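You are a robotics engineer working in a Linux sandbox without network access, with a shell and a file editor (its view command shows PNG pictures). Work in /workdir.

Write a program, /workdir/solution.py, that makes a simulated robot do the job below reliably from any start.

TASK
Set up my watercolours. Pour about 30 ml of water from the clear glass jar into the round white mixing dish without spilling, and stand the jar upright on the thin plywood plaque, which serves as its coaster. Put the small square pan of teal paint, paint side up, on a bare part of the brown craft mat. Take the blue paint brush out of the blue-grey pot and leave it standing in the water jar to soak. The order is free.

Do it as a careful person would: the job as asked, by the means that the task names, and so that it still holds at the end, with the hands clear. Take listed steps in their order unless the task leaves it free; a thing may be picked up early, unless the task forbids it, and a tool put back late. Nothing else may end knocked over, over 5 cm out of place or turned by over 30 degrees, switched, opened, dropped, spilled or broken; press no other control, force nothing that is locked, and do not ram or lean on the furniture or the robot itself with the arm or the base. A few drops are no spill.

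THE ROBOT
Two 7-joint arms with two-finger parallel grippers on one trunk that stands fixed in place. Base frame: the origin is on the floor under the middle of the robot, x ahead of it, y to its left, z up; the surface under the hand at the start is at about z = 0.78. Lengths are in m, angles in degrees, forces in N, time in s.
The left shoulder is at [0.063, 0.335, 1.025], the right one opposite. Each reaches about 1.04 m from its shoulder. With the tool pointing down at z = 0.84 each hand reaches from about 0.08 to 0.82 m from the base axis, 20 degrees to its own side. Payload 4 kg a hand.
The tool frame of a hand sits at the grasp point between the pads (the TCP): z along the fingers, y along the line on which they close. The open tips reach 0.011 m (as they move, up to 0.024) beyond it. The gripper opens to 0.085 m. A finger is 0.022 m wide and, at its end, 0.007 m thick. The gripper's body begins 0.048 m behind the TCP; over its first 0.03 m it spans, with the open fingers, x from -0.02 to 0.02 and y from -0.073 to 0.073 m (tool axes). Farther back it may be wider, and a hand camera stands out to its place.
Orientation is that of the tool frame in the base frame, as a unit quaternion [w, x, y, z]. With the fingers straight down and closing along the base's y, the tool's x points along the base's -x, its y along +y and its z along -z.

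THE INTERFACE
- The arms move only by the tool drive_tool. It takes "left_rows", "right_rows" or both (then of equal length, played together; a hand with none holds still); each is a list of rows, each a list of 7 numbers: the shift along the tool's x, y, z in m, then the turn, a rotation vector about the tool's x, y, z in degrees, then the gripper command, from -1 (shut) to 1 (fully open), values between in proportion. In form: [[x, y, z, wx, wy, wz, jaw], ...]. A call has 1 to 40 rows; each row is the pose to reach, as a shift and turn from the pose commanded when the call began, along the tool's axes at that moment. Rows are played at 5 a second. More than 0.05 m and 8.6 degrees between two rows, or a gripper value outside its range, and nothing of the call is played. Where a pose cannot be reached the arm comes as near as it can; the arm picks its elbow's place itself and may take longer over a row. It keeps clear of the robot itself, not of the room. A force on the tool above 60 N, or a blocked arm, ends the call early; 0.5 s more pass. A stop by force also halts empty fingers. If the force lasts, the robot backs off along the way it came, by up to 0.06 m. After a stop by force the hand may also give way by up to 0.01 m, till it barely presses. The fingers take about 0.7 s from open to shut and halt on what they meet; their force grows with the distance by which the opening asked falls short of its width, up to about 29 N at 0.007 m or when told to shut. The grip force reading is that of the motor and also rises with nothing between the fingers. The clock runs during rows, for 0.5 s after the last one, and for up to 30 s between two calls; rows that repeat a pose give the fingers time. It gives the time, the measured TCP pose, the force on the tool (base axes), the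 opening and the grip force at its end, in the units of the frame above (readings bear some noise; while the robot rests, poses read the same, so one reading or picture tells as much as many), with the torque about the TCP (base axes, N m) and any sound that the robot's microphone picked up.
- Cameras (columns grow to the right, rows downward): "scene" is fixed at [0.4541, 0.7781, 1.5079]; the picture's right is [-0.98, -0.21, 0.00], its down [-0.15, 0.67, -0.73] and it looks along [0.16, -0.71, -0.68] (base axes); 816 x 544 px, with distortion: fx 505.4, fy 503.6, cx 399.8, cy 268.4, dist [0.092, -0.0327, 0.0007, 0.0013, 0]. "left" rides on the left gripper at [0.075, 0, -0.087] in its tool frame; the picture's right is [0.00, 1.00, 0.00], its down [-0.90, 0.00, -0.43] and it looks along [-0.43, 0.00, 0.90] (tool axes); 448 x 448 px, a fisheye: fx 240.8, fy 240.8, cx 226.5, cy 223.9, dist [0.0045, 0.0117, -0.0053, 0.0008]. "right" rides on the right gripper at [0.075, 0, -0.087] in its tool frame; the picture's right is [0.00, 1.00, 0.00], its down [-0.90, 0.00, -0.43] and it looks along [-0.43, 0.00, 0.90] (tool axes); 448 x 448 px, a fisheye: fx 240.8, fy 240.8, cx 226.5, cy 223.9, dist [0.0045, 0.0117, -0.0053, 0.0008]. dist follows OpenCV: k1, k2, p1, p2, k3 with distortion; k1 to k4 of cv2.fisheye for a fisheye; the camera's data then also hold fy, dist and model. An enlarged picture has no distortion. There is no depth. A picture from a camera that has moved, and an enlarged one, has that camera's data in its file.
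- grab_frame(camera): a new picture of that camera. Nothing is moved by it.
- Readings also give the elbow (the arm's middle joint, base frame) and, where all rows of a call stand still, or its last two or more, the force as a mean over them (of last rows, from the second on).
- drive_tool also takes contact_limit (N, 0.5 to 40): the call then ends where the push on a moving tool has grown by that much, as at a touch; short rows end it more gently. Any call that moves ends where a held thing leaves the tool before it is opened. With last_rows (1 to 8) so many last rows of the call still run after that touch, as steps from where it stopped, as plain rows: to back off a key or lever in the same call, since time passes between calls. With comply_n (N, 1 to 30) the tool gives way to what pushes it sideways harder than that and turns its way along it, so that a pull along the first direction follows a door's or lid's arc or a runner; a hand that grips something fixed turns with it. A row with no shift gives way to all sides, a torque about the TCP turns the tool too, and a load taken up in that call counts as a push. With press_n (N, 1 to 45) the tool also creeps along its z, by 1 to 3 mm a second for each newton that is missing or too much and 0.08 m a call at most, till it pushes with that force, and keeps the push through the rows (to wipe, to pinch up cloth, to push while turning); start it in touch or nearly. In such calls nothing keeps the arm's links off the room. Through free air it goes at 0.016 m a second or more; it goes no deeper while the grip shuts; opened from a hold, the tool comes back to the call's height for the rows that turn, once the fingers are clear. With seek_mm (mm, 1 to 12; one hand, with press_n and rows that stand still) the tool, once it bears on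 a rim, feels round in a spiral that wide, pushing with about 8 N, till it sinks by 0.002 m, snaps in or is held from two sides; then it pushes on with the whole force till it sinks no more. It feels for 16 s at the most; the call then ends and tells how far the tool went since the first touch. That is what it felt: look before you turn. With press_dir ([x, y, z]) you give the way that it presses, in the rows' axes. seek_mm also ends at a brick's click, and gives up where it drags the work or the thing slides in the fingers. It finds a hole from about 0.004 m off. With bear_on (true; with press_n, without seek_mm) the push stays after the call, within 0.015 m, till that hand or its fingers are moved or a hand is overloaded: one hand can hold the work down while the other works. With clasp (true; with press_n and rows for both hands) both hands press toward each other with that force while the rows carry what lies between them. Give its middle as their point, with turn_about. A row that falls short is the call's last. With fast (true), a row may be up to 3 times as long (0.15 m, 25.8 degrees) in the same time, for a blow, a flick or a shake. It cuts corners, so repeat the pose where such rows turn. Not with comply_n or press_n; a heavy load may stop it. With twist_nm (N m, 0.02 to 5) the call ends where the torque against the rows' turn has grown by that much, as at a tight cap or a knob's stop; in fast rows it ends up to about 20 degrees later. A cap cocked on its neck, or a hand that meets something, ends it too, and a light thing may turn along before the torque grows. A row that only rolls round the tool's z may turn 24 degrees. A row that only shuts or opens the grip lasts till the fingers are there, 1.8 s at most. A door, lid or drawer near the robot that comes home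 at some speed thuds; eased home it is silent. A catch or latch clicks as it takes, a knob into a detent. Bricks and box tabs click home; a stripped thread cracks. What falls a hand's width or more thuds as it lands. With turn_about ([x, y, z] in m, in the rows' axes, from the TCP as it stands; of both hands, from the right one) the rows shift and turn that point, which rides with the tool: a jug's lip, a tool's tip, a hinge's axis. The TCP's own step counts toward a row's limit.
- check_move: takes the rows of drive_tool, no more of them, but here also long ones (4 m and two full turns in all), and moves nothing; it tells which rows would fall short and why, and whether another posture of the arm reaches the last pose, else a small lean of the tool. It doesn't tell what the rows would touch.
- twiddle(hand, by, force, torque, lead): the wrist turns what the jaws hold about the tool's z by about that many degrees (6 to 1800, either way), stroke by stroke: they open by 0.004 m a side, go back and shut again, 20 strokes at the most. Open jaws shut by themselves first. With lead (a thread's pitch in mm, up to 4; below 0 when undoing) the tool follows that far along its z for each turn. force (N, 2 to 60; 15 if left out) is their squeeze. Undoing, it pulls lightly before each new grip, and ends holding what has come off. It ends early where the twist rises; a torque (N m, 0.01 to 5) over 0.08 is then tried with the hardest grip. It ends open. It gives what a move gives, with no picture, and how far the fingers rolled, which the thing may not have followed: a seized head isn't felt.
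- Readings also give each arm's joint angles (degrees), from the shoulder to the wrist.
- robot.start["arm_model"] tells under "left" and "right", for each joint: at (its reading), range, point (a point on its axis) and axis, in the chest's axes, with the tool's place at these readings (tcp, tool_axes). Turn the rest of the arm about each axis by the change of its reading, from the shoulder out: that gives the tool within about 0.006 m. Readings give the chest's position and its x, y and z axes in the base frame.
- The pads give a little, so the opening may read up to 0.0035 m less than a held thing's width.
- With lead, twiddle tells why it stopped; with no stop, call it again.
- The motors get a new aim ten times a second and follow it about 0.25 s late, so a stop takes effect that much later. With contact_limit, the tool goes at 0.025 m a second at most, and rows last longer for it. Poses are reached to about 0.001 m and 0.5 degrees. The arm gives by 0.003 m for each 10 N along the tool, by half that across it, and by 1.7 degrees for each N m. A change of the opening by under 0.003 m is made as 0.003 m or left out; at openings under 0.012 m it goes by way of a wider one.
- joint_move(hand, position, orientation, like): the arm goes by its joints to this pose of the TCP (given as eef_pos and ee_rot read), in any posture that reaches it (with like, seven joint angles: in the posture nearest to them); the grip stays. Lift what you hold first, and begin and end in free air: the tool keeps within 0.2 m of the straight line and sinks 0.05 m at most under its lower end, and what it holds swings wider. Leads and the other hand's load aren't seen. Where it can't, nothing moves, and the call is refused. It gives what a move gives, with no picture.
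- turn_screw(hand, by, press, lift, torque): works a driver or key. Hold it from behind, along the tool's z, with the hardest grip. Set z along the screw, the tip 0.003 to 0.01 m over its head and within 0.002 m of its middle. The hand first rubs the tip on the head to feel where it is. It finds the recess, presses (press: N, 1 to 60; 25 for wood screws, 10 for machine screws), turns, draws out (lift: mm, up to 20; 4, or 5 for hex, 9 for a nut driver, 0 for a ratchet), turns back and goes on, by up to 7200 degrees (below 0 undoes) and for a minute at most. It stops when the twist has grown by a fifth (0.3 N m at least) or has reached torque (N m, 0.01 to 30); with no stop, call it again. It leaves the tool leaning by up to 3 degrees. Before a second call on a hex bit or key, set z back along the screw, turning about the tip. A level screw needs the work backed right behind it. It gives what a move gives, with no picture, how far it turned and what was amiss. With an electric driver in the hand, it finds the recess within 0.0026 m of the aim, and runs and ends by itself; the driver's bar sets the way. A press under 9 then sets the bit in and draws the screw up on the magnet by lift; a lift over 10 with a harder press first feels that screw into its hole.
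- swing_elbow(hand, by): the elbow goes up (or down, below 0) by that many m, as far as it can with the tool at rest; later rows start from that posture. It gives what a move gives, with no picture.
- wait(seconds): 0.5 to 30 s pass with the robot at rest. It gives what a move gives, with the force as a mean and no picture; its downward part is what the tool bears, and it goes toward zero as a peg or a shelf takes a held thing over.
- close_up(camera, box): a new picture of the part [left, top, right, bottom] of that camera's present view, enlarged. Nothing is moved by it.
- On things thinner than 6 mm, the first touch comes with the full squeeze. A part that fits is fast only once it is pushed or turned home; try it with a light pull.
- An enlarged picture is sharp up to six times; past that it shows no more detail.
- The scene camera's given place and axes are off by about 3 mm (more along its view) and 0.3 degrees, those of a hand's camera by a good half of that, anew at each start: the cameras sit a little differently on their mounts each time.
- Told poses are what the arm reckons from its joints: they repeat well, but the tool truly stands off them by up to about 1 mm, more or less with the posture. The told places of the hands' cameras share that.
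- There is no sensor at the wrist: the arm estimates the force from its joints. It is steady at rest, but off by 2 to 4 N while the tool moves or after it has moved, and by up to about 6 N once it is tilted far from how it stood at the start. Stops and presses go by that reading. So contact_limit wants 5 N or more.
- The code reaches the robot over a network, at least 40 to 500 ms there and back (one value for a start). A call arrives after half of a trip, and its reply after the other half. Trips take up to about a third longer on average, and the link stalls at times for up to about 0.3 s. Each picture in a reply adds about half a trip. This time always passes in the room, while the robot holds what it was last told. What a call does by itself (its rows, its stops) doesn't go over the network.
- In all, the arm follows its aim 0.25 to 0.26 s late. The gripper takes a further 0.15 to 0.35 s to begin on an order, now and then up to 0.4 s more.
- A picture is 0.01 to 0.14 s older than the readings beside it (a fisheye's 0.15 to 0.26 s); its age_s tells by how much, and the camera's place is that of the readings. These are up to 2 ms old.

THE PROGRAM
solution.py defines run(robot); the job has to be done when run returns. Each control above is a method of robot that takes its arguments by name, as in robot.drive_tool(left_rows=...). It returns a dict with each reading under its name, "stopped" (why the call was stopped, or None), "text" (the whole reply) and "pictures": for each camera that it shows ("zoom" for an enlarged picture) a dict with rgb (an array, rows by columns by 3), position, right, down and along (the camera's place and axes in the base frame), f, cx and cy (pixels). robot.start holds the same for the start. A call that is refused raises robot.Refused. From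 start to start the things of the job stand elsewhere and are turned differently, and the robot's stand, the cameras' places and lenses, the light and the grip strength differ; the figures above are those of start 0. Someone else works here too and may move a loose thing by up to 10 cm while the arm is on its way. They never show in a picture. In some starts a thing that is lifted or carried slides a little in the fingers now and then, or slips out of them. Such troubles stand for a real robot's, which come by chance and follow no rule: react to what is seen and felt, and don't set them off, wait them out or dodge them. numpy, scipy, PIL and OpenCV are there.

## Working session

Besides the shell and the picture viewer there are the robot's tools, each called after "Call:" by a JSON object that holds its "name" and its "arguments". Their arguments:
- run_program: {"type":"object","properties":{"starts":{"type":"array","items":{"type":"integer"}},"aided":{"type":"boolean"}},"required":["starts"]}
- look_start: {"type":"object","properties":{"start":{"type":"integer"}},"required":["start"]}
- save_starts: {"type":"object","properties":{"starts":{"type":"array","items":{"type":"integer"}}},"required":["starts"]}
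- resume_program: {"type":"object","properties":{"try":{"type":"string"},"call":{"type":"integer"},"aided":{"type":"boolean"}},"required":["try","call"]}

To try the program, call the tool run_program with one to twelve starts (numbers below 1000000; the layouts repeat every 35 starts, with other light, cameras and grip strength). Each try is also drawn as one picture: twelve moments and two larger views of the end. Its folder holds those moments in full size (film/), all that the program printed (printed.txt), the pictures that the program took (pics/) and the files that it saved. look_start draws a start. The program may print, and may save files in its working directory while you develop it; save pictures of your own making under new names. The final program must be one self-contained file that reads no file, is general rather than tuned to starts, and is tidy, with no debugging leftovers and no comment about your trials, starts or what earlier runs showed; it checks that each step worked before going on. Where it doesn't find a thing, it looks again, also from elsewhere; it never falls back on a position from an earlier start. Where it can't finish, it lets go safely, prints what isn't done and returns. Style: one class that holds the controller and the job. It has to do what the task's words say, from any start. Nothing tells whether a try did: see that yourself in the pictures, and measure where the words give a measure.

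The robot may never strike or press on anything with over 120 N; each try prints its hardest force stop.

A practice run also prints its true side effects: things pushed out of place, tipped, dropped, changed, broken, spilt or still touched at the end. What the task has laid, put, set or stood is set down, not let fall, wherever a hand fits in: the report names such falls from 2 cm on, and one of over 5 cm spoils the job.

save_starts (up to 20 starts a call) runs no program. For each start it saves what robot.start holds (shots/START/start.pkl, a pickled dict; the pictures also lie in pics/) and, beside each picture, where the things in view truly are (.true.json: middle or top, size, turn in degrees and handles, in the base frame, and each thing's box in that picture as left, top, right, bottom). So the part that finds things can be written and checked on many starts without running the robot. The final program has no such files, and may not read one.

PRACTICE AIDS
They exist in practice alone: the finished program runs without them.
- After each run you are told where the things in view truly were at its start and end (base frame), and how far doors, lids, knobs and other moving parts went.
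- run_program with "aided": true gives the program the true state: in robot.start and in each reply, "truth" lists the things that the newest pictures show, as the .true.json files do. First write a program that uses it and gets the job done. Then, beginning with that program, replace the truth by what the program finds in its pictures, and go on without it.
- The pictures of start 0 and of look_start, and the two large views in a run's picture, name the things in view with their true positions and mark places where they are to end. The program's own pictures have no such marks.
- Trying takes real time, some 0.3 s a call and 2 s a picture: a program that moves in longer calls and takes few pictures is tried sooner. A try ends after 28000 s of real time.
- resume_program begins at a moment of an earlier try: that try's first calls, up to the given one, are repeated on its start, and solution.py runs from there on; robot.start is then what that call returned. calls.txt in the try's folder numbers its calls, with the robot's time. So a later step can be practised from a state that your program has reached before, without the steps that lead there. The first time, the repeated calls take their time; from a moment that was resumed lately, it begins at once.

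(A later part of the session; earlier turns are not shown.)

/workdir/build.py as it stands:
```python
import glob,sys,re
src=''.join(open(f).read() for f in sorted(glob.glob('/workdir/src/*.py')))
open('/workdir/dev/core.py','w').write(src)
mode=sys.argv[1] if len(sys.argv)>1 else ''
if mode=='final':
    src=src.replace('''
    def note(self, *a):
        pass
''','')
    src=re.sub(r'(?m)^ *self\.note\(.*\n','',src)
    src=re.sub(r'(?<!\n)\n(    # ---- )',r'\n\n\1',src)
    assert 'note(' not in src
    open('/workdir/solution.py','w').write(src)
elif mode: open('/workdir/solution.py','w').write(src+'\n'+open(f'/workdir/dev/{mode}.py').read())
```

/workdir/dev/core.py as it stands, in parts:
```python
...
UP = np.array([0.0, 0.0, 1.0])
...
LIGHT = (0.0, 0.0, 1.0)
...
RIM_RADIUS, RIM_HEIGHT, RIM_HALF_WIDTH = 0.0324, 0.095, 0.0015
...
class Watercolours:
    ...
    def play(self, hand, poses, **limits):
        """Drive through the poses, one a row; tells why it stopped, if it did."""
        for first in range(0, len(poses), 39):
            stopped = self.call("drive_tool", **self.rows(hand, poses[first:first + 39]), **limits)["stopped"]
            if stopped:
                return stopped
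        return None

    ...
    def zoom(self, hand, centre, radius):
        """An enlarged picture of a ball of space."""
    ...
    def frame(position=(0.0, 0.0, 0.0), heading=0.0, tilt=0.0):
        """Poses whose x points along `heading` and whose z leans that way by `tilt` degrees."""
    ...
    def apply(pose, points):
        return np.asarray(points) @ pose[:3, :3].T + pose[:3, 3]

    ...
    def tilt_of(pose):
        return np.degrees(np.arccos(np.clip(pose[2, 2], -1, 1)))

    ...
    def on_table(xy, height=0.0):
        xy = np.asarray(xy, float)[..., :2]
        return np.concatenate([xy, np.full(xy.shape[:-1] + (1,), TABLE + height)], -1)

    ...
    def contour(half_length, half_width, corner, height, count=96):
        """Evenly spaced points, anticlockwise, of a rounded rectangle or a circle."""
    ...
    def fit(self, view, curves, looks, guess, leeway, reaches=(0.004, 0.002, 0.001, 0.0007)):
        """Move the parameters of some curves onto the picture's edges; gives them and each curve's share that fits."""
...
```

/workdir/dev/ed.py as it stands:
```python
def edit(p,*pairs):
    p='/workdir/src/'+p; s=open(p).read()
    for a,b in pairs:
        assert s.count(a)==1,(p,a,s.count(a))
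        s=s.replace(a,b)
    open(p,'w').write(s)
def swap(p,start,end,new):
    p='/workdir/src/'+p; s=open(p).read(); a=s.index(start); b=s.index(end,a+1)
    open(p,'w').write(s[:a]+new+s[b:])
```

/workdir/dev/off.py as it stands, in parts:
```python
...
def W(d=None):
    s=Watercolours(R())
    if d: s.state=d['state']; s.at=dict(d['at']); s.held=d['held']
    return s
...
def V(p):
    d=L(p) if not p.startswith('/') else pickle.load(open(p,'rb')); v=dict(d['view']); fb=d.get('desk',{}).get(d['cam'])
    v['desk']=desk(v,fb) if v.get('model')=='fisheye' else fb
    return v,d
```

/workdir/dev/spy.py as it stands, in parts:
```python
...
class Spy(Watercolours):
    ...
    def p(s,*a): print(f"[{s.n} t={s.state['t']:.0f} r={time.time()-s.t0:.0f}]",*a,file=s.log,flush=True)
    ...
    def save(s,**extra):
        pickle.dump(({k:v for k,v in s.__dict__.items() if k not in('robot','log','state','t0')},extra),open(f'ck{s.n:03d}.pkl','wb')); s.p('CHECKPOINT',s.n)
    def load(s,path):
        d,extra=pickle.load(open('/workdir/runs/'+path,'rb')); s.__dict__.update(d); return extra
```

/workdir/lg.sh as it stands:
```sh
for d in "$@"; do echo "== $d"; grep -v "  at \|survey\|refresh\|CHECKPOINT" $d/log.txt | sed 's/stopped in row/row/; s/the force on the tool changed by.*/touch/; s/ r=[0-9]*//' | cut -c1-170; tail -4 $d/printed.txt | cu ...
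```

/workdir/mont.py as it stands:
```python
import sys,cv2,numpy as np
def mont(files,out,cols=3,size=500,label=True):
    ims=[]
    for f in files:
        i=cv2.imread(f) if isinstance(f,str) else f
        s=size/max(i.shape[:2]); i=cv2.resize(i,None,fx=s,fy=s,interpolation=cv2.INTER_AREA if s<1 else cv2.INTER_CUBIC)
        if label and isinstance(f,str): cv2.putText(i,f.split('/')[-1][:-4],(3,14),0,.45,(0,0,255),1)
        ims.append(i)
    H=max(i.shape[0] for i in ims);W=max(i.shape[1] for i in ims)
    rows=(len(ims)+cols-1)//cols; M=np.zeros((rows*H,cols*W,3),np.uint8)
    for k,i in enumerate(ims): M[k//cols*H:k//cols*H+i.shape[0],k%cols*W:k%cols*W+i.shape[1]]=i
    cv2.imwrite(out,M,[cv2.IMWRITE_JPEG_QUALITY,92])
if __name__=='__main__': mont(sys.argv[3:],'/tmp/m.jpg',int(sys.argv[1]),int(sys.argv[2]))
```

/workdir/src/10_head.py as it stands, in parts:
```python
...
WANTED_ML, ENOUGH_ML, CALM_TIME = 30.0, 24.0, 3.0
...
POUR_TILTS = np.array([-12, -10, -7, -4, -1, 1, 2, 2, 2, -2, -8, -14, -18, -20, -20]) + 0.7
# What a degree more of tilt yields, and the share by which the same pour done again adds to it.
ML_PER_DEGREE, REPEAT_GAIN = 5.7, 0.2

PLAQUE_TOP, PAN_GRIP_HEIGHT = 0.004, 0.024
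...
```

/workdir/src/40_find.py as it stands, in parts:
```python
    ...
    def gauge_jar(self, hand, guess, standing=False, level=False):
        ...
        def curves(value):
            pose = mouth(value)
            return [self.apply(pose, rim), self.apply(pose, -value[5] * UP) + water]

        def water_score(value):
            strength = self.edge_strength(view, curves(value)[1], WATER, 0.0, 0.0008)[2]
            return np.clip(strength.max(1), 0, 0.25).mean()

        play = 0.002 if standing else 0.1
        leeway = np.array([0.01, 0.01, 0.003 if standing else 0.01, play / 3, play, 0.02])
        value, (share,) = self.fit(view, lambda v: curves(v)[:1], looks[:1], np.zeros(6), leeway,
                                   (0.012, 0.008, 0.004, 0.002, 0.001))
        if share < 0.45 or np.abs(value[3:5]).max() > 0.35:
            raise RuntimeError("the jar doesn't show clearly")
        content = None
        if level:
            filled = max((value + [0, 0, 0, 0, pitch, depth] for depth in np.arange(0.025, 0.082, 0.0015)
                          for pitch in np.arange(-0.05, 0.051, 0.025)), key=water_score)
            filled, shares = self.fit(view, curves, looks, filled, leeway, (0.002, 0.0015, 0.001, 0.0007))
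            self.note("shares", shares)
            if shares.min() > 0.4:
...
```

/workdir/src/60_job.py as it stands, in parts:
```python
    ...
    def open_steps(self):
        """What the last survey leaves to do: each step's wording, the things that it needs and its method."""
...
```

```bash
cd /workdir && ls runs/025_start97 | grep -v "^v[0-9]" ; ls runs/025_start97/*.py runs/*.py 2>/dev/null; ls dev; cat dev/res.py; cat dev/res.txt; grep -n "drive_tool" runs/025_start97/calls.txt | sed -n 1,3p | cut -c1-300
```

```text
calls.txt
ck009.pkl
ck040.pkl
ck064.pkl
ck079.pkl
ck117.pkl
film
film.png
log.txt
pics
printed.txt
solution.py
runs/025_start97/solution.py
__pycache__
base.py
brush1.py
core.py
drop1.py
ed.py
full.py
jarset.py
off.py
pour1.py
pour2.py
queue.json
res.py
res.txt
sets.py
spy.py
vis.py
exec(open('/workdir/dev/spy.py').read())
class Dev(Spy):
    def note(s,kind,*a):
        super().note(kind,*a)
        if kind=='step' or kind=='prepour': s.save(a=a)
def run(robot):
    s=Dev(robot); s.load(open('/workdir/dev/res.txt').read().strip()); s.run(); s.p('end',s.poured,[w for w,_,_ in s.open_steps()])
021_start80/ck119.pkl
1:1 1.4 s drive_tool
12:12 36.8 s drive_tool
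14:14 38.8 s drive_tool
```

```bash
cd /workdir && for d in 024_start82 025_start97 026_start98; do echo == $d; grep -n "^POUR_TILTS\|^LIP_BEYOND\|^BORE\|^ML_PER_DEG\|^WANTED" runs/$d/solution.py; grep -A26 "def pour(self" runs/$d/solution.py | tail -22; done; cat dev/pour2.py | head -50
```

```text
== 024_start82
54:BORE, FLOOR, SHOULDER, MOUTH = 0.034, 0.006, 0.082, 0.031
59:WANTED_ML, ENOUGH_ML, CALM_TIME = 30.0, 24.0, 3.0
60:LIP_BEYOND, HEEL_HEIGHT, HEAD = 0.006, 0.021, 0.0015
63:POUR_TILTS = np.array([-12, -10, -7, -4, -1, 1, 2, 2, 2, -2, -8, -14, -18, -20, -20]) + 0.7
            self.check_jar(hand)
            if not self.near(np.linalg.inv(self.held[2]), self.jar_grip(), 0.013, 14.0):
                raise RuntimeError("the jar has slid too far in the fingers to pour from")
            if self.locate("dish", hand) > 0.015:
                continue
            self.note("prepour", hand, heading, self.first_ml)
            tilts = self.tilt_that_keeps(self.first_ml - WANTED_ML) + self.more_tilt + POUR_TILTS
            self.tip_jar(hand, heading, 0.0, tilts[0])
            try:
                if not self.ready_to_pour(hand):
                    continue
                self.poured = WANTED_ML
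                self.play(hand, list(self.pouring(heading, tilts) @ np.linalg.inv(self.held[2])))
            finally:
                if self.holding():
                    self.tip_jar(hand, heading, self.tilt_of(self.pose(hand) @ self.held[2]), 0.0)
                _, content = self.check_jar(hand)
            self.poured = self.first_ml - content
            self.note("poured", hand, self.poured)
            if self.poured > ENOUGH_ML:
                return
            self.more_tilt += (WANTED_ML - self.poured - 4.5) / 5.7
== 025_start97
55:BORE, FLOOR, SHOULDER, MOUTH = 0.034, 0.006, 0.082, 0.031
60:WANTED_ML, ENOUGH_ML, CALM_TIME = 30.0, 24.0, 3.0
61:LIP_BEYOND, HEEL_HEIGHT, HEAD = 0.006, 0.021, 0.0015
64:POUR_TILTS = np.array([-12, -10, -7, -4, -1, 1, 2, 2, 2, -2, -8, -14, -18, -20, -20]) + 0.7
            self.check_jar(hand)
            if not self.near(np.linalg.inv(self.held[2]), self.jar_grip(), 0.013, 14.0):
                raise RuntimeError("the jar has slid too far in the fingers to pour from")
            if self.locate("dish", hand) > 0.015:
                continue
            self.note("prepour", hand, heading, self.first_ml)
            tilts = self.tilt_that_keeps(self.first_ml - WANTED_ML) + self.more_tilt + POUR_TILTS
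            self.tip_jar(hand, heading, 0.0, tilts[0])
            try:
                if not self.ready_to_pour(hand):
                    continue
                self.poured = None
                self.play(hand, list(self.pouring(heading, tilts) @ np.linalg.inv(self.held[2])))
            finally:
                if self.holding():
                    self.tip_jar(hand, heading, self.tilt_of(self.pose(hand) @ self.held[2]), 0.0)
                _, content = self.check_jar(hand)
            self.tally(content)
            self.note("poured", hand, self.poured)
            if self.has_poured():
                return
            self.more_tilt += (WANTED_ML - self.poured - 4.5) / 5.7
== 026_start98
55:BORE, FLOOR, SHOULDER, MOUTH = 0.034, 0.006, 0.082, 0.031
60:WANTED_ML, ENOUGH_ML, CALM_TIME = 30.0, 24.0, 3.0
61:LIP_BEYOND, HEEL_HEIGHT, HEAD = 0.006, 0.021, 0.0015
64:POUR_TILTS = np.array([-12, -10, -7, -4, -1, 1, 2, 2, 2, -2, -8, -14, -18, -20, -20]) + 0.7
66:ML_PER_DEGREE, REPEAT_GAIN = 5.7, 0.2
            self.check_jar(hand)
            if not self.near(np.linalg.inv(self.held[2]), self.jar_grip(), 0.013, 14.0):
                raise RuntimeError("the jar has slid too far in the fingers to pour from")
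            if self.locate("dish", hand) > 0.015:
                continue
            self.note("prepour", hand, heading, self.first_ml)
            tilts = self.tilt_that_keeps(self.first_ml - WANTED_ML) + self.more_tilt + POUR_TILTS
            self.tip_jar(hand, heading, 0.0, tilts[0])
            try:
                if not self.ready_to_pour(hand):
                    continue
                self.poured = None
                self.play(hand, list(self.pouring(heading, tilts) @ np.linalg.inv(self.held[2])))
            finally:
                if self.holding():
                    self.tip_jar(hand, heading, self.tilt_of(self.pose(hand) @ self.held[2]), 0.0)
                slid, content = self.check_jar(hand)
            self.tally(content)
            self.note("poured", hand, self.poured)
            if self.has_poured():
                return
            shortfall = 0.0 if slid else WANTED_ML - self.poured
PARAM={}
exec(open('/workdir/dev/spy.py').read())
import json
def run(robot):
    global LIP_BEYOND,HEEL_HEIGHT
    q=json.load(open('/workdir/dev/queue.json')); P=q.pop(0); json.dump(q,open('/workdir/dev/queue.json','w'))
    s=Spy(robot); e=s.load(P['ck']); hand,heading,content=e['hand'],e['heading'],e['content']
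    s.p(P); LIP_BEYOND=P.get('lip',.015); HEEL_HEIGHT=P.get('heel',.024)
    s.call('wait',seconds=2); c0=s.check_jar(hand)
    grip=np.linalg.inv(s.held[2]); aim=s.tilt_that_keeps(content-30); rows=np.array(P['rows'],float)+aim
    s.glide(hand,s.pouring(heading,np.linspace(0,rows[0],16))@grip,step=.012,turn=3.0)
    s.play(hand,list(s.pouring(heading,rows)@grip))
    s.scene(s.on_table(s.at['dish'],.02),.1)
    s.glide(hand,s.pouring(heading,np.linspace(rows[-1],0,16))@grip,step=.012,turn=3.0)
    s.call('wait',seconds=2); c1=s.check_jar(hand); s.p('RESULT',round(content,1),round(c0,1),round(c1,1),'poured',round(content-c1,1))
    s.glide(hand,s.frame([-.1*np.cos(np.radians(heading)),-.1*np.sin(np.radians(heading)),0.03])@s.pose(hand),step=.015)
    s.zoom(hand,s.on_table(s.at['dish'],.015),.06)
    s.scene(s.on_table(s.at['dish'],.0),.11)
    s.zoom(hand,s.on_table(s.at['dish'],.0),.13)
```

```bash
cd /workdir && for d in 024_start82 024_start87 024_start88 024_start90 025_start97; do echo == $d; grep "gauge False\|prepour\|poured" runs/$d/log.txt | grep -B2 -A3 prepour | grep -v "^--" | cut -c1-120; done
```

```text
== 024_start82
[64 t=131 r=135] gauge False [ 3.3  0.5 -2.1] tilt 0.4 0 ml 139.2 [1.   0.74]
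[72 t=144 r=154] gauge False [ 3.3 -0.2 -2.5] tilt 0.7 0 ml 137.9 [0.97 0.71]
[73 t=144 r=155] prepour left -80.0 139.234
[75 t=150 r=172] gauge False [ 2.6  2.9 -1.4] tilt 54.9 54 ml 323.2 [0.92]
[80 t=162 r=232] gauge False [ 3.1  0.4 -2.5] tilt 0.3 0 ml 107.8 [1.   0.67]
[80 t=162 r=232] poured left 31.413
[151 t=285 r=445] gauge False [ 3.6 -0.1 -1.9] tilt 1.5 0 ml 125.5 [0.93 0.57]
[160 t=303 r=484] gauge False [ 2.7 -1.9 -2.9] tilt 1.8 0 ml 126.6 [0.91 0.61]
[161 t=303 r=485] prepour left -80.0 139.234
[163 t=308 r=503] gauge False [ 1.8  2.4 -2.5] tilt 53.8 54 ml 323.2 [0.88]
[168 t=320 r=542] gauge False [ 2.5 -1.9 -3.5] tilt 1.8 0 ml 119.4 [0.93 0.59]
[168 t=320 r=542] poured left 19.843
[174 t=329 r=560] gauge False [ 2.5 -2.8 -3.2] tilt 2.0 0 ml 118.4 [0.93 0.63]
[175 t=329 r=562] prepour left -80.0 139.234
[177 t=334 r=576] gauge False [ 1.7  2.5 -2.6] tilt 55.2 55 ml 323.2 [0.86]
[182 t=346 r=617] gauge False [ 3.2 -2.2 -3. ] tilt 1.6 0 ml 113.0 [0.91 0.65]
[182 t=346 r=617] poured left 26.212
== 024_start87
[45 t=99 r=105] gauge False [-1.4  0.3  0.6] tilt 0.7 0 ml 139.6 [1.   0.71]
[53 t=113 r=124] gauge False [-1.3  0.7 -0.1] tilt 0.5 0 ml 137.7 [1.   0.73]
[54 t=113 r=125] prepour left -85.0 139.628
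[56 t=118 r=141] gauge False [-1.5  1.   1.1] tilt 54.4 54 ml 323.2 [0.86]
[61 t=130 r=187] gauge False [-1.7  0.6  0.3] tilt 0.3 0 ml 108.6 [1.   0.71]
[61 t=130 r=187] poured left 31.017
[133 t=258 r=392] gauge False [1.5 1.1 0.1] tilt 1.3 0 ml 125.0 [0.94 0.53]
[141 t=272 r=424] gauge False [ 1.3  1.6 -0.5] tilt 0.7 0 ml 128.5 [0.9  0.48]
[142 t=272 r=426] prepour right -35.0 139.628
[144 t=278 r=450] gauge False [ 0.3  2.1 -1. ] tilt 54.9 55 ml 323.2 [0.88]
[149 t=290 r=496] gauge False [1.8 0.4 0.1] tilt 1.9 0 ml 118.2 [0.88 0.65]
[149 t=290 r=496] poured right 21.408
[155 t=298 r=515] gauge False [ 1.4  1.  -0. ] tilt 1.5 0 ml 119.5 [0.88 0.66]
[156 t=298 r=516] prepour right -35.0 139.628
[158 t=304 r=531] gauge False [ 0.   2.6 -0.9] tilt 55.4 55 ml 323.2 [0.88]
[163 t=316 r=572] gauge False [ 1.6  0.5 -0.5] tilt 1.5 0 ml 109.8 [0.89 0.57]
[163 t=316 r=572] poured right 29.84
== 024_start88
[45 t=101 r=108] gauge False [ 1.5 -2.4 -3.2] tilt 0.7 0 ml 138.7 [1.   0.72]
[53 t=118 r=128] gauge False [ 2.4 -0.8 -2.7] tilt 3.6 3 ml 140.1 [0.95 0.92]
[54 t=118 r=130] prepour left -65.0 138.683
[56 t=124 r=145] gauge False [ 1.4  1.8 -1.6] tilt 54.7 54 ml 323.2 [0.96]
[61 t=136 r=197] gauge False [ 2.2 -0.8 -2.7] tilt 0.7 1 ml 110.9 [0.99 0.94]
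[61 t=136 r=197] poured left 27.801
[133 t=277 r=413] gauge False [ 1.6 -0.8 -3. ] tilt 1.1 0 ml 128.2 [0.94 0.61]
[142 t=297 r=464] gauge False [ 2.8 -1.  -3.6] tilt 1.3 0 ml 129.6 [0.93 0.61]
[143 t=297 r=466] prepour left -65.0 138.683
[145 t=303 r=486] gauge False [ 1.   2.9 -1.1] tilt 55.2 54 ml 323.2 [0.79]
[149 t=312 r=515] gauge False [ 2.5 -1.2 -3.6] tilt 1.9 1 ml 129.7 [0.93 0.64]
[155 t=322 r=536] gauge False [ 2.   0.4 -3.2] tilt 1.6 3 ml 144.0 [0.93 0.75]
[156 t=322 r=538] prepour left -65.0 138.683
[158 t=328 r=554] gauge False [ 1.6  2.1 -1.5] tilt 53.4 52 ml 323.2 [0.89]
[162 t=337 r=581] gauge False [ 1.7  0.5 -3.4] tilt 1.3 3 ml 144.0 [0.93 0.66]
[168 t=347 r=600] gauge False [ 2.1  0.3 -3.4] tilt 1.2 3 ml 143.8 [0.94 0.72]
[169 t=347 r=601] prepour left -65.0 138.683
[171 t=353 r=619] gauge False [1.3 2.9 0.6] tilt 51.6 47 ml 323.2 [0.85]
[175 t=362 r=646] gauge False [ 1.9 -0.5 -3.2] tilt 6.8 7 ml 122.3 [0.94 0.94]
[182 t=373 r=665] gauge False [ 1.3  0.2 -2.8] tilt 0.3 1 ml 140.1 [0.93 0.58]
[183 t=373 r=667] prepour left -65.0 138.683
[185 t=378 r=688] gauge False [ 1.4  2.6 -1. ] tilt 55.2 53 ml 323.2 [0.84]
[189 t=388 r=716] gauge False [ 1.5  1.3 -2.9] tilt 0.5 1 ml 135.3 [0.92 0.67]
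[195 t=397 r=736] gauge False [ 1.9  0.4 -3.3] tilt 0.3 1 ml 138.2 [0.92 0.55]
[196 t=397 r=738] prepour left -65.0 138.683
[198 t=403 r=757] gauge False [ 1.5  2.4 -0.9] tilt 55.0 53 ml 323.2 [0.85]
[202 t=413 r=785] gauge False [ 2.1  0.4 -3.4] tilt 0.5 1 ml 135.8 [0.92 0.67]
[208 t=422 r=807] gauge False [ 2.   0.6 -3.1] tilt 0.3 1 ml 138.5 [0.92 0.57]
[209 t=422 r=808] prepour left -65.0 138.683
[211 t=428 r=826] gauge False [ 1.4  2.4 -0.3] tilt 54.9 53 ml 323.2 [0.85]
[215 t=437 r=852] gauge False [ 2.2  1.2 -3.5] tilt 0.4 1 ml 134.4 [0.93 0.71]
[221 t=447 r=873] gauge False [ 1.5  0.7 -2.7] tilt 0.3 1 ml 135.8 [0.92 0.6 ]
[222 t=447 r=874] prepour left -65.0 138.683
[224 t=452 r=889] gauge False [ 1.9  2.8 -0.2] tilt 54.9 53 ml 323.2 [0.84]
[228 t=462 r=914] gauge False [ 1.4  0.7 -2.8] tilt 0.5 1 ml 134.7 [0.92 0.72]
[270 t=536 r=1029] gauge False [ 3.  -1.1 -2.4] tilt 1.6 0 ml 129.2 [0.94 0.72]
[278 t=549 r=1060] gauge False [ 2.5 -1.1 -2.8] tilt 1.5 0 ml 129.0 [0.94 0.6 ]
[279 t=549 r=1062] prepour left -65.0 138.683
[281 t=555 r=1081] gauge False [ 1.5  2.2 -1.2] tilt 55.6 55 ml 323.2 [0.79]
[286 t=568 r=1117] gauge False [ 1.7  0.3 -2.6] tilt 4.1 3 ml 135.0 [0.91 0.6 ]
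[286 t=568 r=1117] poured left 3.684
[292 t=578 r=1138] gauge False [ 2.  -0.2 -2.3] tilt 1.5 3 ml 134.6 [0.9  0.54]
[293 t=578 r=1139] prepour left -65.0 138.683
[295 t=584 r=1158] gauge False [ 1.9  1.7 -1. ] tilt 56.0 55 ml 323.2 [0.75]
[300 t=596 r=1193] gauge False [ 1.8  0.8 -2.8] tilt 1.6 3 ml 128.1 [0.91 0.54]
[300 t=596 r=1193] poured left 10.6
[306 t=606 r=1211] gauge False [ 1.3  0.7 -2.2] tilt 1.6 3 ml 127.7 [0.92 0.59]
[307 t=606 r=1213] prepour left -65.0 138.683
[309 t=612 r=1228] gauge False [ 0.9  1.8 -1. ] tilt 58.7 58 ml 323.2 [0.75]
[314 t=625 r=1263] gauge False [ 2.3  0.3 -2.5] tilt 1.5 3 ml 116.3 [0.93 0.61]
[314 t=625 r=1263] poured left 22.426
[320 t=634 r=1280] gauge False [ 1.5  0.1 -2.4] tilt 1.5 3 ml 116.5 [0.93 0.59]
[321 t=634 r=1281] prepour left -65.0 138.683
[323 t=640 r=1295] gauge False [ 1.3  2.5 -0.8] tilt 59.2 58 ml 323.2 [0.75]
[328 t=653 r=1327] gauge False [ 2.  -0.1 -2.5] tilt 1.8 3 ml 110.4 [0.92 0.57]
[328 t=653 r=1327] poured left 28.316
== 024_start90
[79 t=154 r=167] gauge False [-0.8  0.2  0.7] tilt 1.6 0 ml 323.2 [0.96]
[82 t=160 r=176] gauge False [-0.4 -0.5  1.3] tilt 1.4 0 ml 134.8 [0.96 0.67]
[83 t=160 r=178] prepour right 110.0 138.131
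[85 t=166 r=203] gauge False [-0.1  0.1 -0.2] tilt 54.3 55 ml 323.2 [0.97]
[90 t=178 r=265] gauge False [-0.3 -1.   1.3] tilt 0.1 0 ml 106.1 [0.96 0.67]
[90 t=178 r=265] poured right 32.051
[156 t=299 r=461] gauge False [ 3.6 -1.5  1.3] tilt 0.8 0 ml 123.4 [0.94 0.64]
[165 t=317 r=499] gauge False [-0.2 -0.1  1.7] tilt 0.4 0 ml 123.8 [0.91 0.64]
[166 t=317 r=500] prepour right 100.0 138.131
[168 t=323 r=516] gauge False [-0.5 -0.3  0.3] tilt 53.2 53 ml 323.2 [0.93]
[173 t=335 r=551] gauge False [-0.  -1.6  1.3] tilt 1.8 4 ml 131.3 [0.77 0.7 ]
[173 t=335 r=551] poured right 6.807
[179 t=344 r=572] gauge False [ 0.6 -1.4  1.6] tilt 0.7 3 ml 133.4 [0.76 0.72]
[180 t=344 r=574] prepour right 110.0 138.131
[182 t=350 r=591] gauge False [-0.3  0.5 -0.3] tilt 54.8 55 ml 323.2 [0.79]
[187 t=362 r=628] gauge False [ 0.8 -1.3  1.1] tilt 1.2 3 ml 126.1 [0.76 0.66]
[187 t=362 r=628] poured right 12.063
== 025_start97
[55 t=108 r=107] gauge False [ 0.6 -0.7  1.5] tilt 0.6 0 ml 139.2 [1.]
[63 t=121 r=124] gauge False [ 1.2 -0.5  0.8] tilt 1.3 1 ml 138.6 [0.99]
[64 t=121 r=125] prepour left -85.0 139.249
[66 t=127 r=143] gauge False [ 1.  -1.4  1.4] tilt 54.3 54 ml 0 [0.85]
[71 t=139 r=185] gauge False [ 0.6 -0.5  1.1] tilt 7.6 7 ml 132.3 [1.]
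[71 t=139 r=185] poured left 6.978
[78 t=149 r=205] gauge False [ 1.3 -0.5  1.1] tilt 1.0 1 ml 130.2 [1.]
[79 t=149 r=207] prepour left -95.0 139.249
[81 t=155 r=229] gauge False [ 0.8 -1.5  2.2] tilt 59.0 57 ml 0 [0.82]
[86 t=167 r=282] gauge False [ 0.6 -0.7  0.7] tilt 0.5 0 ml 95.6 [1.]
[86 t=167 r=282] poured left 43.677
```

```bash
cd /workdir && cat > /tmp/e.py <<'E'
from ed import *
edit('60_job.py',
("""                self.poured = None
                self.play(""","""                before, self.poured = self.poured, None
                self.play("""),
("""            shortfall = 0.0 if slid else WANTED_ML - self.poured
            self.more_tilt += (shortfall - REPEAT_GAIN * self.poured) / ML_PER_DEGREE
""","""            shortfall = SLID_SHORTFALL if slid else WANTED_ML - self.poured
            self.more_tilt += (shortfall - REPEAT_GAIN * (self.poured - before)) / ML_PER_DEGREE
"""))
edit('10_head.py',
("WANTED_ML, ENOUGH_ML, CALM_TIME = 30.0, 24.0, 3.0","WANTED_ML, ENOUGH_ML, CALM_TIME = 30.0, 25.0, 3.0"),
("""# What a degree more of tilt yields, and the share by which the same pour done again adds to it.
ML_PER_DEGREE, REPEAT_GAIN = 5.7, 0.2
""","""# For topping up: what a degree more of tilt yields, the share of its yield that a pour adds if it is repeated,
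# and the ml that are made up for by more tilt if the jar slid while it poured.
ML_PER_DEGREE, REPEAT_GAIN, SLID_SHORTFALL = 5.7, 0.2, 4.0
"""))
E
./py /tmp/e.py; ls runs/026_start102/*.pkl | grep ck; grep CHECKPOINT -B1 runs/026_start102/log.txt
cat > dev/low.py <<'E'
exec(open('/workdir/dev/spy.py').read())
class Dev(Spy):
    def note(s,kind,*a):
        super().note(kind,*a)
        if kind=='step' or kind=='prepour': s.save(a=a)
def run(robot):
    s=Dev(robot); s.load(open('/workdir/dev/res.txt').read().strip()); s.poured=s.first_ml=None; s.run(); s.p('end',s.poured,[w for w,_,_ in s.open_steps()])
    if 'dish' in s.at: s.zoom('left',s.on_table(s.at['dish']),.13)
E
bash lg.sh runs/026_start93 | sed -n 20,60p
```

```text
runs/026_start102/ck008.pkl
runs/026_start102/ck034.pkl
runs/026_start102/ck059.pkl
runs/026_start102/ck094.pkl
[8 t=18 r=47] step place_pan
[8 t=18 r=47] CHECKPOINT 8
--
[34 t=70 r=101] step handle_jar
[34 t=70 r=101] CHECKPOINT 34
--
[59 t=117 r=161] prepour left -70.0 139.408
[59 t=117 r=161] CHECKPOINT 59
--
[94 t=178 r=285] step soak_brush
[94 t=178 r=285] CHECKPOINT 94
[44 t=94] gauge True [1.2 0.6 1.5] tilt 0.0 0 ml 0 [1.]
[46 t=96] gauge True [0.9 1.4 0.9] tilt 0.0 0 ml 0 [1.]
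[50 t=104] gauge False [1.  0.6 1.2] tilt 0.7 0 ml 139.9 [0.99]
[54 t=106] choose left 14 2.562 0.109 True
[58 t=119] gauge False [1.5 0.6 0.6] tilt 1.3 0 ml 138.7 [0.98]
[58 t=119] ready [ 0.7 -0.2 -0.2] [ 0.4 -0.4  0. ]
[59 t=119] near dish [2.2 0.2] 0.93
[59 t=119] locate dish [1.7 0.2] 0.95
[59 t=119] prepour left -60.0 139.939
[64 t=134] gauge False [1.9 0.9 0.6] tilt 1.1 0 ml 139.5 [0.97]
[64 t=134] ready [ 0.3 -0.1 -0.1] [ 0.3 -0.2  0. ]
[64 t=134] TROUBLE the jar doesn't show clearly
[65 t=134] near jar [4.6 4.7] 0.42
[66 t=134] choose left 33 2.765 0.155 True
[69 t=142] STOP drive_tool row 14 (left hand): touch
[69 t=142]   lowered 0.1 F [0.7, -2.3, -1.6]
[78 t=160] brush pot [1.9 0.  1.1] tilt 25.9 26 hd -91 0.94
[82 t=168] step handle_jar
[84 t=173] choose left 16 3.001 0.0 True
[86 t=179] near jar [ 3.5 -0.2] 1.0
[87 t=179] gauge True [1.1 0.5 1.2] tilt 0.0 0 ml 0 [0.93]
[89 t=183] gauge True [1.2 1.2 0.8] tilt 0.0 0 ml 0 [0.95]
[91 t=185] gauge True [1.5 1.4 1.2] tilt 0.0 0 ml 0 [0.95]
[93 t=187] gauge True [1.9 0.9 1.1] tilt 0.0 0 ml 0 [0.93]
[97 t=195] gauge False [2.  0.5 0.9] tilt 0.8 0 ml 139.6 [1.]
[101 t=197] choose left 14 2.555 0.109 True
[105 t=207] gauge False [2.  0.6 0.3] tilt 1.3 0 ml 137.5 [1.]
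[105 t=207] ready [  1.8   0.3 -16.6] [-0.1 -0.6 -0. ]
[105 t=207] TROUBLE the jar has slid too far in the fingers to pour from
[106 t=207] near jar [ 3.1 -0.9] 0.52
[107 t=207] choose left 33 2.835 0.278 True
[111 t=217] STOP drive_tool row 15 (left hand): touch
[111 t=217]   lowered 0.1 F [0.3, -1.3, -1.7]
[120 t=235] brush pot [ 2.   1.5 -1. ] tilt 26.0 26 hd -91 0.93
[124 t=242] step handle_jar
[126 t=247] choose left 16 3.002 0.0 True
[128 t=254] near jar [2.1 0. ] 0.99
[129 t=254] gauge True [1.1 0.4 1.3] tilt 0.0 0 ml 0 [0.97]
[131 t=258] gauge True [1.3 0.6 1.2] tilt 0.0 0 ml 0 [0.97]
[133 t=260] gauge True [1.4 0.8 1.2] tilt 0.0 0 ml 0 [0.95]
[135 t=262] gauge True [1.3 0.7 1.2] tilt 0.0 0 ml 0 [0.96]
```

```bash
cd /workdir && ls runs/026_start93 | grep "v06[0-4]\|v15[0-1]"; cat dev/off.py | head -40; cat vw.py; python3 vw.py 3 500 runs/026_start93/v061*.pkl runs/026_start93/v150*.pkl runs/026_start93/v064*.pkl
```

```text
v061_left_zoom.pkl
v064_left_zoom.pkl
v150_left_zoom.pkl
v151_left_left.pkl
import sys,pickle,glob,numpy as np,cv2,time
sys.path.insert(0,'/workdir/dev'); sys.path.insert(0,'/workdir')
from core import *
from mont import mont
np.set_printoptions(precision=4,suppress=True,linewidth=200)
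NAMES={'jar':'water jar','dish':'mixing dish','pan':'paint pan','plaque':'plywood plaque','pot':'brush pot','mat':'craft mat','brush':'paint brush'}
class R: start={}
def W(d=None):
    s=Watercolours(R())
    if d: s.state=d['state']; s.at=dict(d['at']); s.held=d['held']
    return s
def L(p): return pickle.load(open(sorted(glob.glob('/workdir/runs/'+p))[0],'rb'))
def true(d,n):
    T=d['truth'][NAMES[n]]; return np.array(T.get('centre',T.get('top')))
def desk(v,fallback=None):
    s=W(); pts=s.on_table(s.grid((0.38, -0.55), (0.62, 0.55), 0.01)).reshape(-1,3)
    c=np.stack([s.sample(v,ch,pts) for ch in np.eye(3)],1); c=c[c[:,1]>np.log(np.percentile(v['rgb'],85)+8)-.5]
    return np.median(c,0) if len(c)>500 or fallback is None else fallback
def V(p):
    d=L(p) if not p.startswith('/') else pickle.load(open(p,'rb')); v=dict(d['view']); fb=d.get('desk',{}).get(d['cam'])
    v['desk']=desk(v,fb) if v.get('model')=='fisheye' else fb
    return v,d
import sys,pickle,cv2,numpy as np
from mont import mont
ims=[]
for f in sys.argv[3:]:
    d=pickle.load(open(f,'rb')); i=np.ascontiguousarray(d['view']['rgb'][...,::-1])
    s=int(sys.argv[2])/max(i.shape[:2]); i=cv2.resize(i,None,fx=s,fy=s,interpolation=cv2.INTER_CUBIC if s>1 else cv2.INTER_AREA)
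    cv2.putText(i,f.split('/')[-2][:3]+' '+f.split('/')[-1][:-4],(3,14),0,.45,(0,0,255),1); ims.append(i)
mont(ims,'/tmp/m.jpg',int(sys.argv[1]),int(sys.argv[2]))
```

View /tmp/m.jpg

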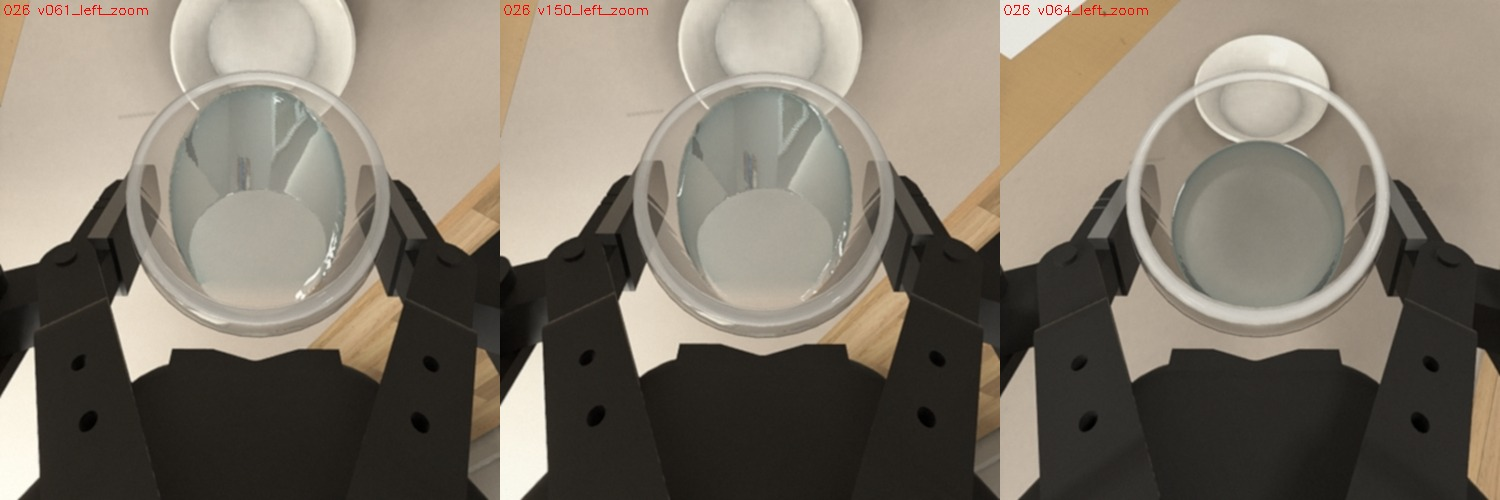

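```bash
cd /workdir && cat > /tmp/t.py <<'E'
from off import *
import re
rows=[]
for f in sorted(glob.glob('/workdir/runs/02[4-6]*/v*_zoom.pkl')):
    v,d=V(f)
    if not d['held'] or d['held'][1]!='jar' or d['cam']!=d['held'][0]: continue
    s=W(d); hand=d['held'][0]; g=s.pose(hand)@s.held[2]
    if s.tilt_of(g)<30: continue
    top=s.apply(g,RIM_HEIGHT*UP); rim=s.contour(*[RIM_RADIUS]*3,0.)
    def mouth(value):
        pose=s.frame(top+value[:3]); pose[:3,:3]=g[:3,:3]@Rotation.from_rotvec([value[3],value[4],0]).as_matrix(); return pose
    leeway=np.array([.01,.01,.01,.1/3,.1,.02]); out=[]
    for reaches in ((0.012, 0.008, 0.004, 0.002, 0.001),(0.006,0.004,0.002,0.001),(0.003,0.002,0.001)):
        val,(sh,)=s.fit(v,lambda x:[s.apply(mouth(x),rim)],[(LIGHT,RIM_HALF_WIDTH)],np.zeros(6),leeway,reaches)
        out.append(f"{sh:.2f} {np.round(val[:3]*1000,1)} {np.degrees(val[3:5]).round(1)}")
    print(f.split('/')[-2],f.split('/')[-1][:4],' | '.join(out))
E
./py /tmp/t.py
```

```text
024_start72 v065 0.88 [ 1.   1.  -0.4] [0.1 0.8] | 0.87 [ 1.   1.  -0.4] [0.1 0.7] | 0.86 [ 1.   1.  -0.4] [0.1 0.7]
024_start82 v075 0.92 [ 1.9  2.4 -1.2] [-0.1  0.8] | 0.91 [ 1.9  2.4 -1.2] [-0.1  0.8] | 0.91 [ 1.9  2.4 -1.2] [-0.1  0.9]
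024_start82 v163 0.88 [ 2.9 -0.5  0.1] [-0.5 -0.2] | 0.88 [ 2.9 -0.5  0.1] [-0.5 -0.2] | 0.88 [ 2.9 -0.5  0.1] [-0.5 -0.2]
024_start82 v177 0.86 [ 2.7 -0.7 -0.3] [-0.7  0. ] | 0.86 [ 2.7 -0.7 -0.3] [-0.7 -0.1] | 0.86 [ 2.7 -0.7 -0.3] [-0.7  0. ]
024_start83 v066 0.87 [-0.5  1.  -2.3] [-0.   0.9] | 0.87 [-0.5  0.9 -2.3] [-0.1  1. ] | 0.87 [-0.5  1.  -2.3] [-0.1  0.9]
024_start84 v057 0.71 [-0.2  0.4 -2.5] [0.1 0.6] | 0.71 [-0.2  0.4 -2.5] [0.1 0.6] | 0.71 [-0.2  0.4 -2.5] [0.1 0.7]
024_start85 v056 0.86 [ 1.5  0.1 -0.7] [0.2 1.1] | 0.86 [ 1.5  0.2 -0.7] [0.1 0.9] | 0.85 [ 1.5  0.2 -0.7] [0.1 0.8]
024_start86 v056 0.88 [-1.8  3.6 -3.4] [0.2 0.3] | 0.88 [-1.8  3.6 -3.4] [0.2 0.3] | 0.88 [-1.8  3.6 -3.4] [0.2 0.3]
024_start87 v056 0.86 [-1.5 -0.3 -0.9] [0.  0.2] | 0.87 [-1.5 -0.2 -0.9] [ 0.1 -0.1] | 0.86 [-1.5 -0.2 -0.9] [0.  0.1]
024_start87 v144 0.88 [ 3.  -0.2  0.5] [0.1 0.6] | 0.88 [ 3.  -0.2  0.5] [0.1 0.6] | 0.88 [ 3.  -0.2  0.5] [0.2 0.6]
024_start87 v158 0.88 [ 3.2 -0.2 -0.1] [0.1 0.7] | 0.88 [ 3.2 -0.2 -0.1] [0.1 0.7] | 0.88 [ 3.2 -0.2 -0.1] [0.1 0.6]
024_start88 v056 0.96 [ 1.2  1.7 -1.2] [0.2 0.3] | 0.96 [ 1.2  1.7 -1.2] [0.2 0.3] | 0.96 [ 1.2  1.7 -1.2] [0.2 0.3]
024_start88 v145 0.79 [0.8 0.6 0.2] [0.7 0.5] | 0.79 [0.8 0.6 0.2] [0.7 0.5] | 0.79 [0.8 0.6 0.2] [0.7 0.5]
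024_start88 v158 0.88 [2.6 0.6 1. ] [ 0.4 -1.2] | 0.88 [2.6 0.6 1. ] [ 0.4 -1.2] | 0.89 [2.6 0.6 1. ] [ 0.4 -1.2]
024_start88 v171 0.86 [1.7 2.3 1.6] [ 0.3 -2.8] | 0.86 [1.7 2.3 1.6] [ 0.3 -2.8] | 0.86 [1.7 2.3 1.6] [ 0.3 -2.8]
024_start88 v185 0.86 [ 2.5 -0.3  0.5] [0.2 0.9] | 0.86 [ 2.5 -0.3  0.5] [0.2 0.9] | 0.86 [ 2.5 -0.3  0.5] [0.2 0.9]
024_start88 v198 0.85 [ 2.5 -0.3  0.7] [0.2 0.8] | 0.85 [ 2.5 -0.3  0.7] [0.2 0.8] | 0.85 [ 2.5 -0.3  0.7] [0.2 0.8]
024_start88 v211 0.85 [2.5 0.  0.9] [0.1 0.7] | 0.85 [2.5 0.  0.9] [0.1 0.7] | 0.85 [2.5 0.  0.9] [0.1 0.7]
024_start88 v224 0.84 [ 2.2 -0.1  0.9] [0.2 0.7] | 0.84 [ 2.2 -0.1  0.9] [0.2 0.7] | 0.85 [ 2.2 -0.1  0.9] [0.2 0.8]
024_start88 v281 0.78 [ 0.9  2.  -2. ] [0.5 1. ] | 0.79 [ 0.9  2.  -2. ] [0.5 1. ] | 0.79 [ 0.9  2.  -2. ] [0.4 1. ]
024_start88 v295 0.74 [ 0.9  2.9 -1.2] [ 0.5 -1.9] | 0.76 [ 0.9  3.  -1.2] [ 0.5 -2. ] | 0.74 [ 0.9  2.9 -1.2] [ 0.5 -2. ]
024_start88 v309 0.75 [ 0.5  3.1 -1.2] [ 0.5 -2. ] | 0.75 [ 0.5  3.1 -1.2] [ 0.5 -2. ] | 0.75 [ 0.5  3.1 -1.2] [ 0.5 -2. ]
024_start88 v323 0.76 [ 0.8  3.  -1.2] [ 0.5 -2. ] | 0.76 [ 0.8  3.  -1.2] [ 0.5 -2. ] | 0.76 [ 0.8  3.  -1.2] [ 0.5 -2. ]
024_start89 v056 0.87 [ 0.4  0.4 -0.6] [-0.   0.6] | 0.87 [ 0.3  0.4 -0.6] [0.  0.7] | 0.87 [ 0.3  0.4 -0.6] [0.  0.7]
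024_start90 v085 0.97 [ 0.  -0.5 -0.6] [ 0.  -0.4] | 0.97 [ 0.  -0.5 -0.6] [ 0.  -0.4] | 0.97 [ 0.  -0.5 -0.6] [ 0.  -0.4]
024_start90 v168 0.93 [-2.2  3.   1.6] [ 0.2 -0.8] | 0.93 [-2.2  3.   1.6] [ 0.2 -0.8] | 0.93 [-2.2  3.   1.6] [ 0.2 -0.8]
024_start90 v182 0.79 [-3.   2.6  1.3] [-0.2 -2.5] | 0.79 [-3.   2.6  1.3] [-0.2 -2.5] | 0.79 [-3.   2.6  1.3] [-0.2 -2.5]
024_start91 v056 0.81 [-2.1 -2.5  0.7] [0.  0.5] | 0.80 [-2.1 -2.5  0.7] [0.  0.5] | 0.80 [-2.1 -2.5  0.7] [0.  0.4]
024_start92 v064 0.75 [ 1.3 -2.   0.7] [0.  1.2] | 0.76 [ 1.3 -2.   0.7] [0.  1.2] | 0.75 [ 1.3 -2.   0.7] [0.  1.2]
025_start100 v065 0.88 [-0.2  2.7 -2.8] [-0.3  0.6] | 0.87 [-0.1  2.7 -2.9] [-0.4  0.9] | 0.88 [-0.2  2.7 -2.8] [-0.3  0.6]
025_start87 v060 0.86 [-1.4 -0.6 -0.7] [-0.2 -0.1] | 0.86 [-1.4 -0.6 -0.7] [-0.1 -0.2] | 0.86 [-1.4 -0.6 -0.7] [-0.2 -0.2]
025_start90 v144 0.97 [-0.6  0.8 -2.2] [ 0.1 -0. ] | 0.97 [-0.6  0.8 -2.2] [ 0.1 -0. ] | 0.97 [-0.6  0.8 -2.2] [ 0.1 -0. ]
025_start93 v167 0.79 [ 2.3  0.9 -0. ] [0.3 0.4] | 0.81 [ 2.3  0.9 -0. ] [0.3 0.3] | 0.82 [ 2.3  0.9 -0. ] [0.3 0.3]
025_start94 v060 0.85 [-0.9 -0.6  0.4] [0.  0.6] | 0.84 [-0.9 -0.6  0.5] [-0.   0.6] | 0.84 [-0.9 -0.6  0.5] [-0.   0.6]
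025_start94 v073 0.87 [-1.  -0.4  0.5] [-0.   0.8] | 0.85 [-1.  -0.4  0.5] [-0.   0.8] | 0.85 [-1.  -0.4  0.5] [-0.   0.8]
025_start95 v061 0.84 [-0.9 -0.4 -0.5] [-0.  1.] | 0.84 [-0.9 -0.4 -0.5] [0. 1.] | 0.84 [-0.9 -0.4 -0.5] [-0.   1.1]
025_start96 v060 0.77 [ 0.7 -0.7 -0.9] [0.1 1.3] | 0.77 [ 0.7 -0.7 -0.9] [0.1 1.3] | 0.77 [ 0.8 -0.7 -0.9] [0.1 1.4]
025_start97 v066 0.85 [ 1.4 -0.5  1.8] [ 0.2 -0.3] | 0.87 [ 1.4 -0.6  1.7] [0.2 0.1] | 0.84 [ 1.4 -0.6  1.8] [ 0.1 -0.1]
025_start97 v081 0.82 [ 0.7 -1.6  2. ] [0.2 1.2] | 0.82 [ 0.7 -1.6  2. ] [0.2 1.2] | 0.82 [ 0.7 -1.6  2. ] [0.2 1.3]
025_start98 v108 0.85 [-0.9  3.2 -2.7] [0.  1.4] | 0.85 [-0.9  3.2 -2.7] [0.  1.3] | 0.85 [-0.9  3.2 -2.7] [0.  1.2]
025_start99 v061 0.81 [-3.   1.5 -0.8] [-0.3  0. ] | 0.80 [-3.   1.3 -0.9] [-0.4  0.6] | 0.83 [-3.   1.5 -0.8] [-0.2 -0.1]
026_start101 v061 0.86 [ 1.3  1.3 -1.6] [-0.3  1.2] | 0.86 [ 1.3  1.4 -1.6] [-0.3  1.2] | 0.86 [ 1.3  1.4 -1.6] [-0.3  1.2]
026_start102 v061 0.79 [-1.5  3.2 -3.8] [0.1 1. ] | 0.80 [-1.4  3.2 -3.8] [0. 1.] | 0.80 [-1.4  3.2 -3.8] [0. 1.]
026_start103 v094 0.86 [ 1.  -0.2 -1.2] [0.3 1.3] | 0.85 [ 1.  -0.1 -1.2] [0.3 1.2] | 0.85 [ 1.  -0.1 -1.2] [0.3 1.2]
026_start104 v065 0.89 [-1.3  2.7 -2.4] [0.3 1.3] | 0.89 [-1.2  2.6 -2.5] [0.3 1.3] | 0.87 [-1.3  2.7 -2.4] [0.3 1.1]
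026_start90 v065 0.98 [-0.4 -0.1 -1. ] [ 0.1 -0.5] | 0.98 [-0.4 -0.1 -1. ] [ 0.1 -0.5] | 0.98 [-0.4 -0.1 -1. ] [ 0.1 -0.5]
026_start93 v061 0.34 [ 1.2  1.2 -0.2] [ 0.1 -2.3] | 0.78 [ 2.  -0.  -1.5] [0.6 0.7] | 0.78 [ 2.  -0.  -1.5] [0.6 0.7]
026_start93 v150 0.57 [1.6 2.2 0.8] [0.  0.1] | 0.80 [ 2.1  1.6 -0.9] [0.3 0.4] | 0.80 [ 2.1  1.6 -0.9] [0.3 0.4]
026_start97 v061 0.82 [ 1.1 -0.5  0.9] [0.  0.9] | 0.82 [ 1.1 -0.5  0.9] [0.  0.9] | 0.83 [ 1.1 -0.5  0.9] [-0.   0.8]
026_start98 v061 0.88 [-0.5  3.4 -1.9] [-0.2 -0.1] | 0.88 [-0.5  3.4 -1.9] [-0.2 -0.1] | 0.89 [-0.5  3.4 -1.9] [-0.2 -0.1]
026_start98 v076 0.91 [-0.3  3.7 -2. ] [ 0.1 -0.4] | 0.91 [-0.3  3.7 -2. ] [ 0.1 -0.3] | 0.90 [-0.3  3.8 -2. ] [ 0.1 -0.4]
026_start98 v090 0.77 [-0.   3.8 -2.5] [0.2 1. ] | 0.77 [-0.   3.8 -2.5] [0.2 1. ] | 0.75 [-0.   3.9 -2.4] [0.2 0.2]
```

```bash
cd /workdir && cat > /tmp/e.py <<'E'
from ed import *
edit('40_find.py',
("""        value, (share,) = self.fit(view, lambda v: curves(v)[:1], looks[:1], np.zeros(6), leeway,
                                   (0.012, 0.008, 0.004, 0.002, 0.001))
""","""        fits = [self.fit(view, lambda v: curves(v)[:1], looks[:1], np.zeros(6), leeway, (*wide, 0.004, 0.002, 0.001))
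                for wide in ((), (0.012, 0.008))]
        value, (share,) = max(fits, key=lambda found: found[1][0])
"""))
E
./py /tmp/e.py; echo 026_start102/ck094.pkl > dev/res.txt; python3 build.py low; sed -n 92,96p runs/026_start102/calls.txt
```

```text
92 179.3 s close_up
93 179.8 s close_up
94 179.9 s close_up
95 184.9 s joint_move
96 185.0 s check_move
```

Call:
{"name": "resume_program", "arguments": {"try": "026_start102", "call": 94, "aided": true}}

```text
start 102: the program ran to its end; ended at 343 s after 104 calls; force stops 0; side effects: none; picture: runs/027_start102/film.png
truly, at the start (base frame, m): water jar middle [0.337, -0.193, 0.827], turned 159.0 degrees; mixing dish middle [0.414, 0.327, 0.793], turned -73.0 degrees; front plaque face top [0.446, -0.326, 0.784], turned -102.0 degrees; paint pan middle [0.317, 0.355, 0.787], turned 81.0 degrees; craft mat top [0.75, 0.28, 0.78], turned -90.0 degrees; paint brush middle [0.643, -0.184, 0.88], turned -90.0 degrees; water jar top [0.337, -0.193, 0.786], turned 159.0 degrees; ink bottle cap middle [0.618, 0.021, 0.829], turned -140.0 degrees; ink bottle middle [0.618, 0.021, 0.806], turned -140.0 degrees; plywood plaque middle [0.446, -0.326, 0.782], turned -105.0 degrees; brush pot middle [0.643, -0.158, 0.832], turned -90.0 degrees; marker middle [0.713, 0.029, 0.787], turned -73.0 degrees; dictionary page middle [0.757, 0.202, 0.781], its own corners [[0.647, 0.265, 0.781], [0.668, 0.111, 0.783], [0.867, 0.14, 0.783], [0.847, 0.292, 0.781]], 100% lying open; screw handle middle [0.755, -0.456, 1.001], turned to 0.0 degrees (shut 0.0, open 360.0); cream card panel middle [0.771, 0.14, 0.781], its own corners [[0.674, 0.152, 0.781], [0.725, 0.053, 0.781], [0.869, 0.128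, 0.781], [0.818, 0.226, 0.781]], 100% lying open; white journal card middle [0.731, 0.309, 0.781], its own corners [[0.632, 0.383, 0.781], [0.626, 0.244, 0.781], [0.829, 0.235, 0.781], [0.835, 0.374, 0.781]], 100% lying open
truly, at the end (base frame, m): water jar middle [0.446, -0.327, 0.831], turned -173.0 degrees; mixing dish middle [0.414, 0.327, 0.793], turned -73.0 degrees; front plaque face top [0.445, -0.326, 0.784], turned -102.0 degrees; paint pan middle [0.682, 0.445, 0.788], turned 90.0 degrees; craft mat top [0.75, 0.28, 0.78], turned -90.0 degrees; paint brush middle [0.438, -0.348, 0.878], turned -139.0 degrees; water jar top [0.446, -0.327, 0.79], turned -173.0 degrees; plywood plaque middle [0.445, -0.326, 0.782], turned -105.0 degrees; brush pot middle [0.643, -0.158, 0.832], turned -90.0 degrees; ink bottle cap middle [0.618, 0.021, 0.829], turned -140.0 degrees; ink bottle middle [0.618, 0.021, 0.806], turned -140.0 degrees
truly, parts that move: screw handle turns from 0 (shut) to 360 (open) degrees: 0 at the start, 0 to 0 on the way, 0 at the end; embossing folder turns from 0 (shut) to 97 (open) degrees: -0 at the start, -0 to -0 on the way, -0 at the end; press carriage slides from 0 (shut) to 265 (open) mm: -0 at the start, -0 to -0 on the way, -0 at the end; press platen slides from 0 (shut) to 41 (open) mm: 0 at the start, 0 to 0 on the way, 0 at the end
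Done; 31 ml went into the dish.
```

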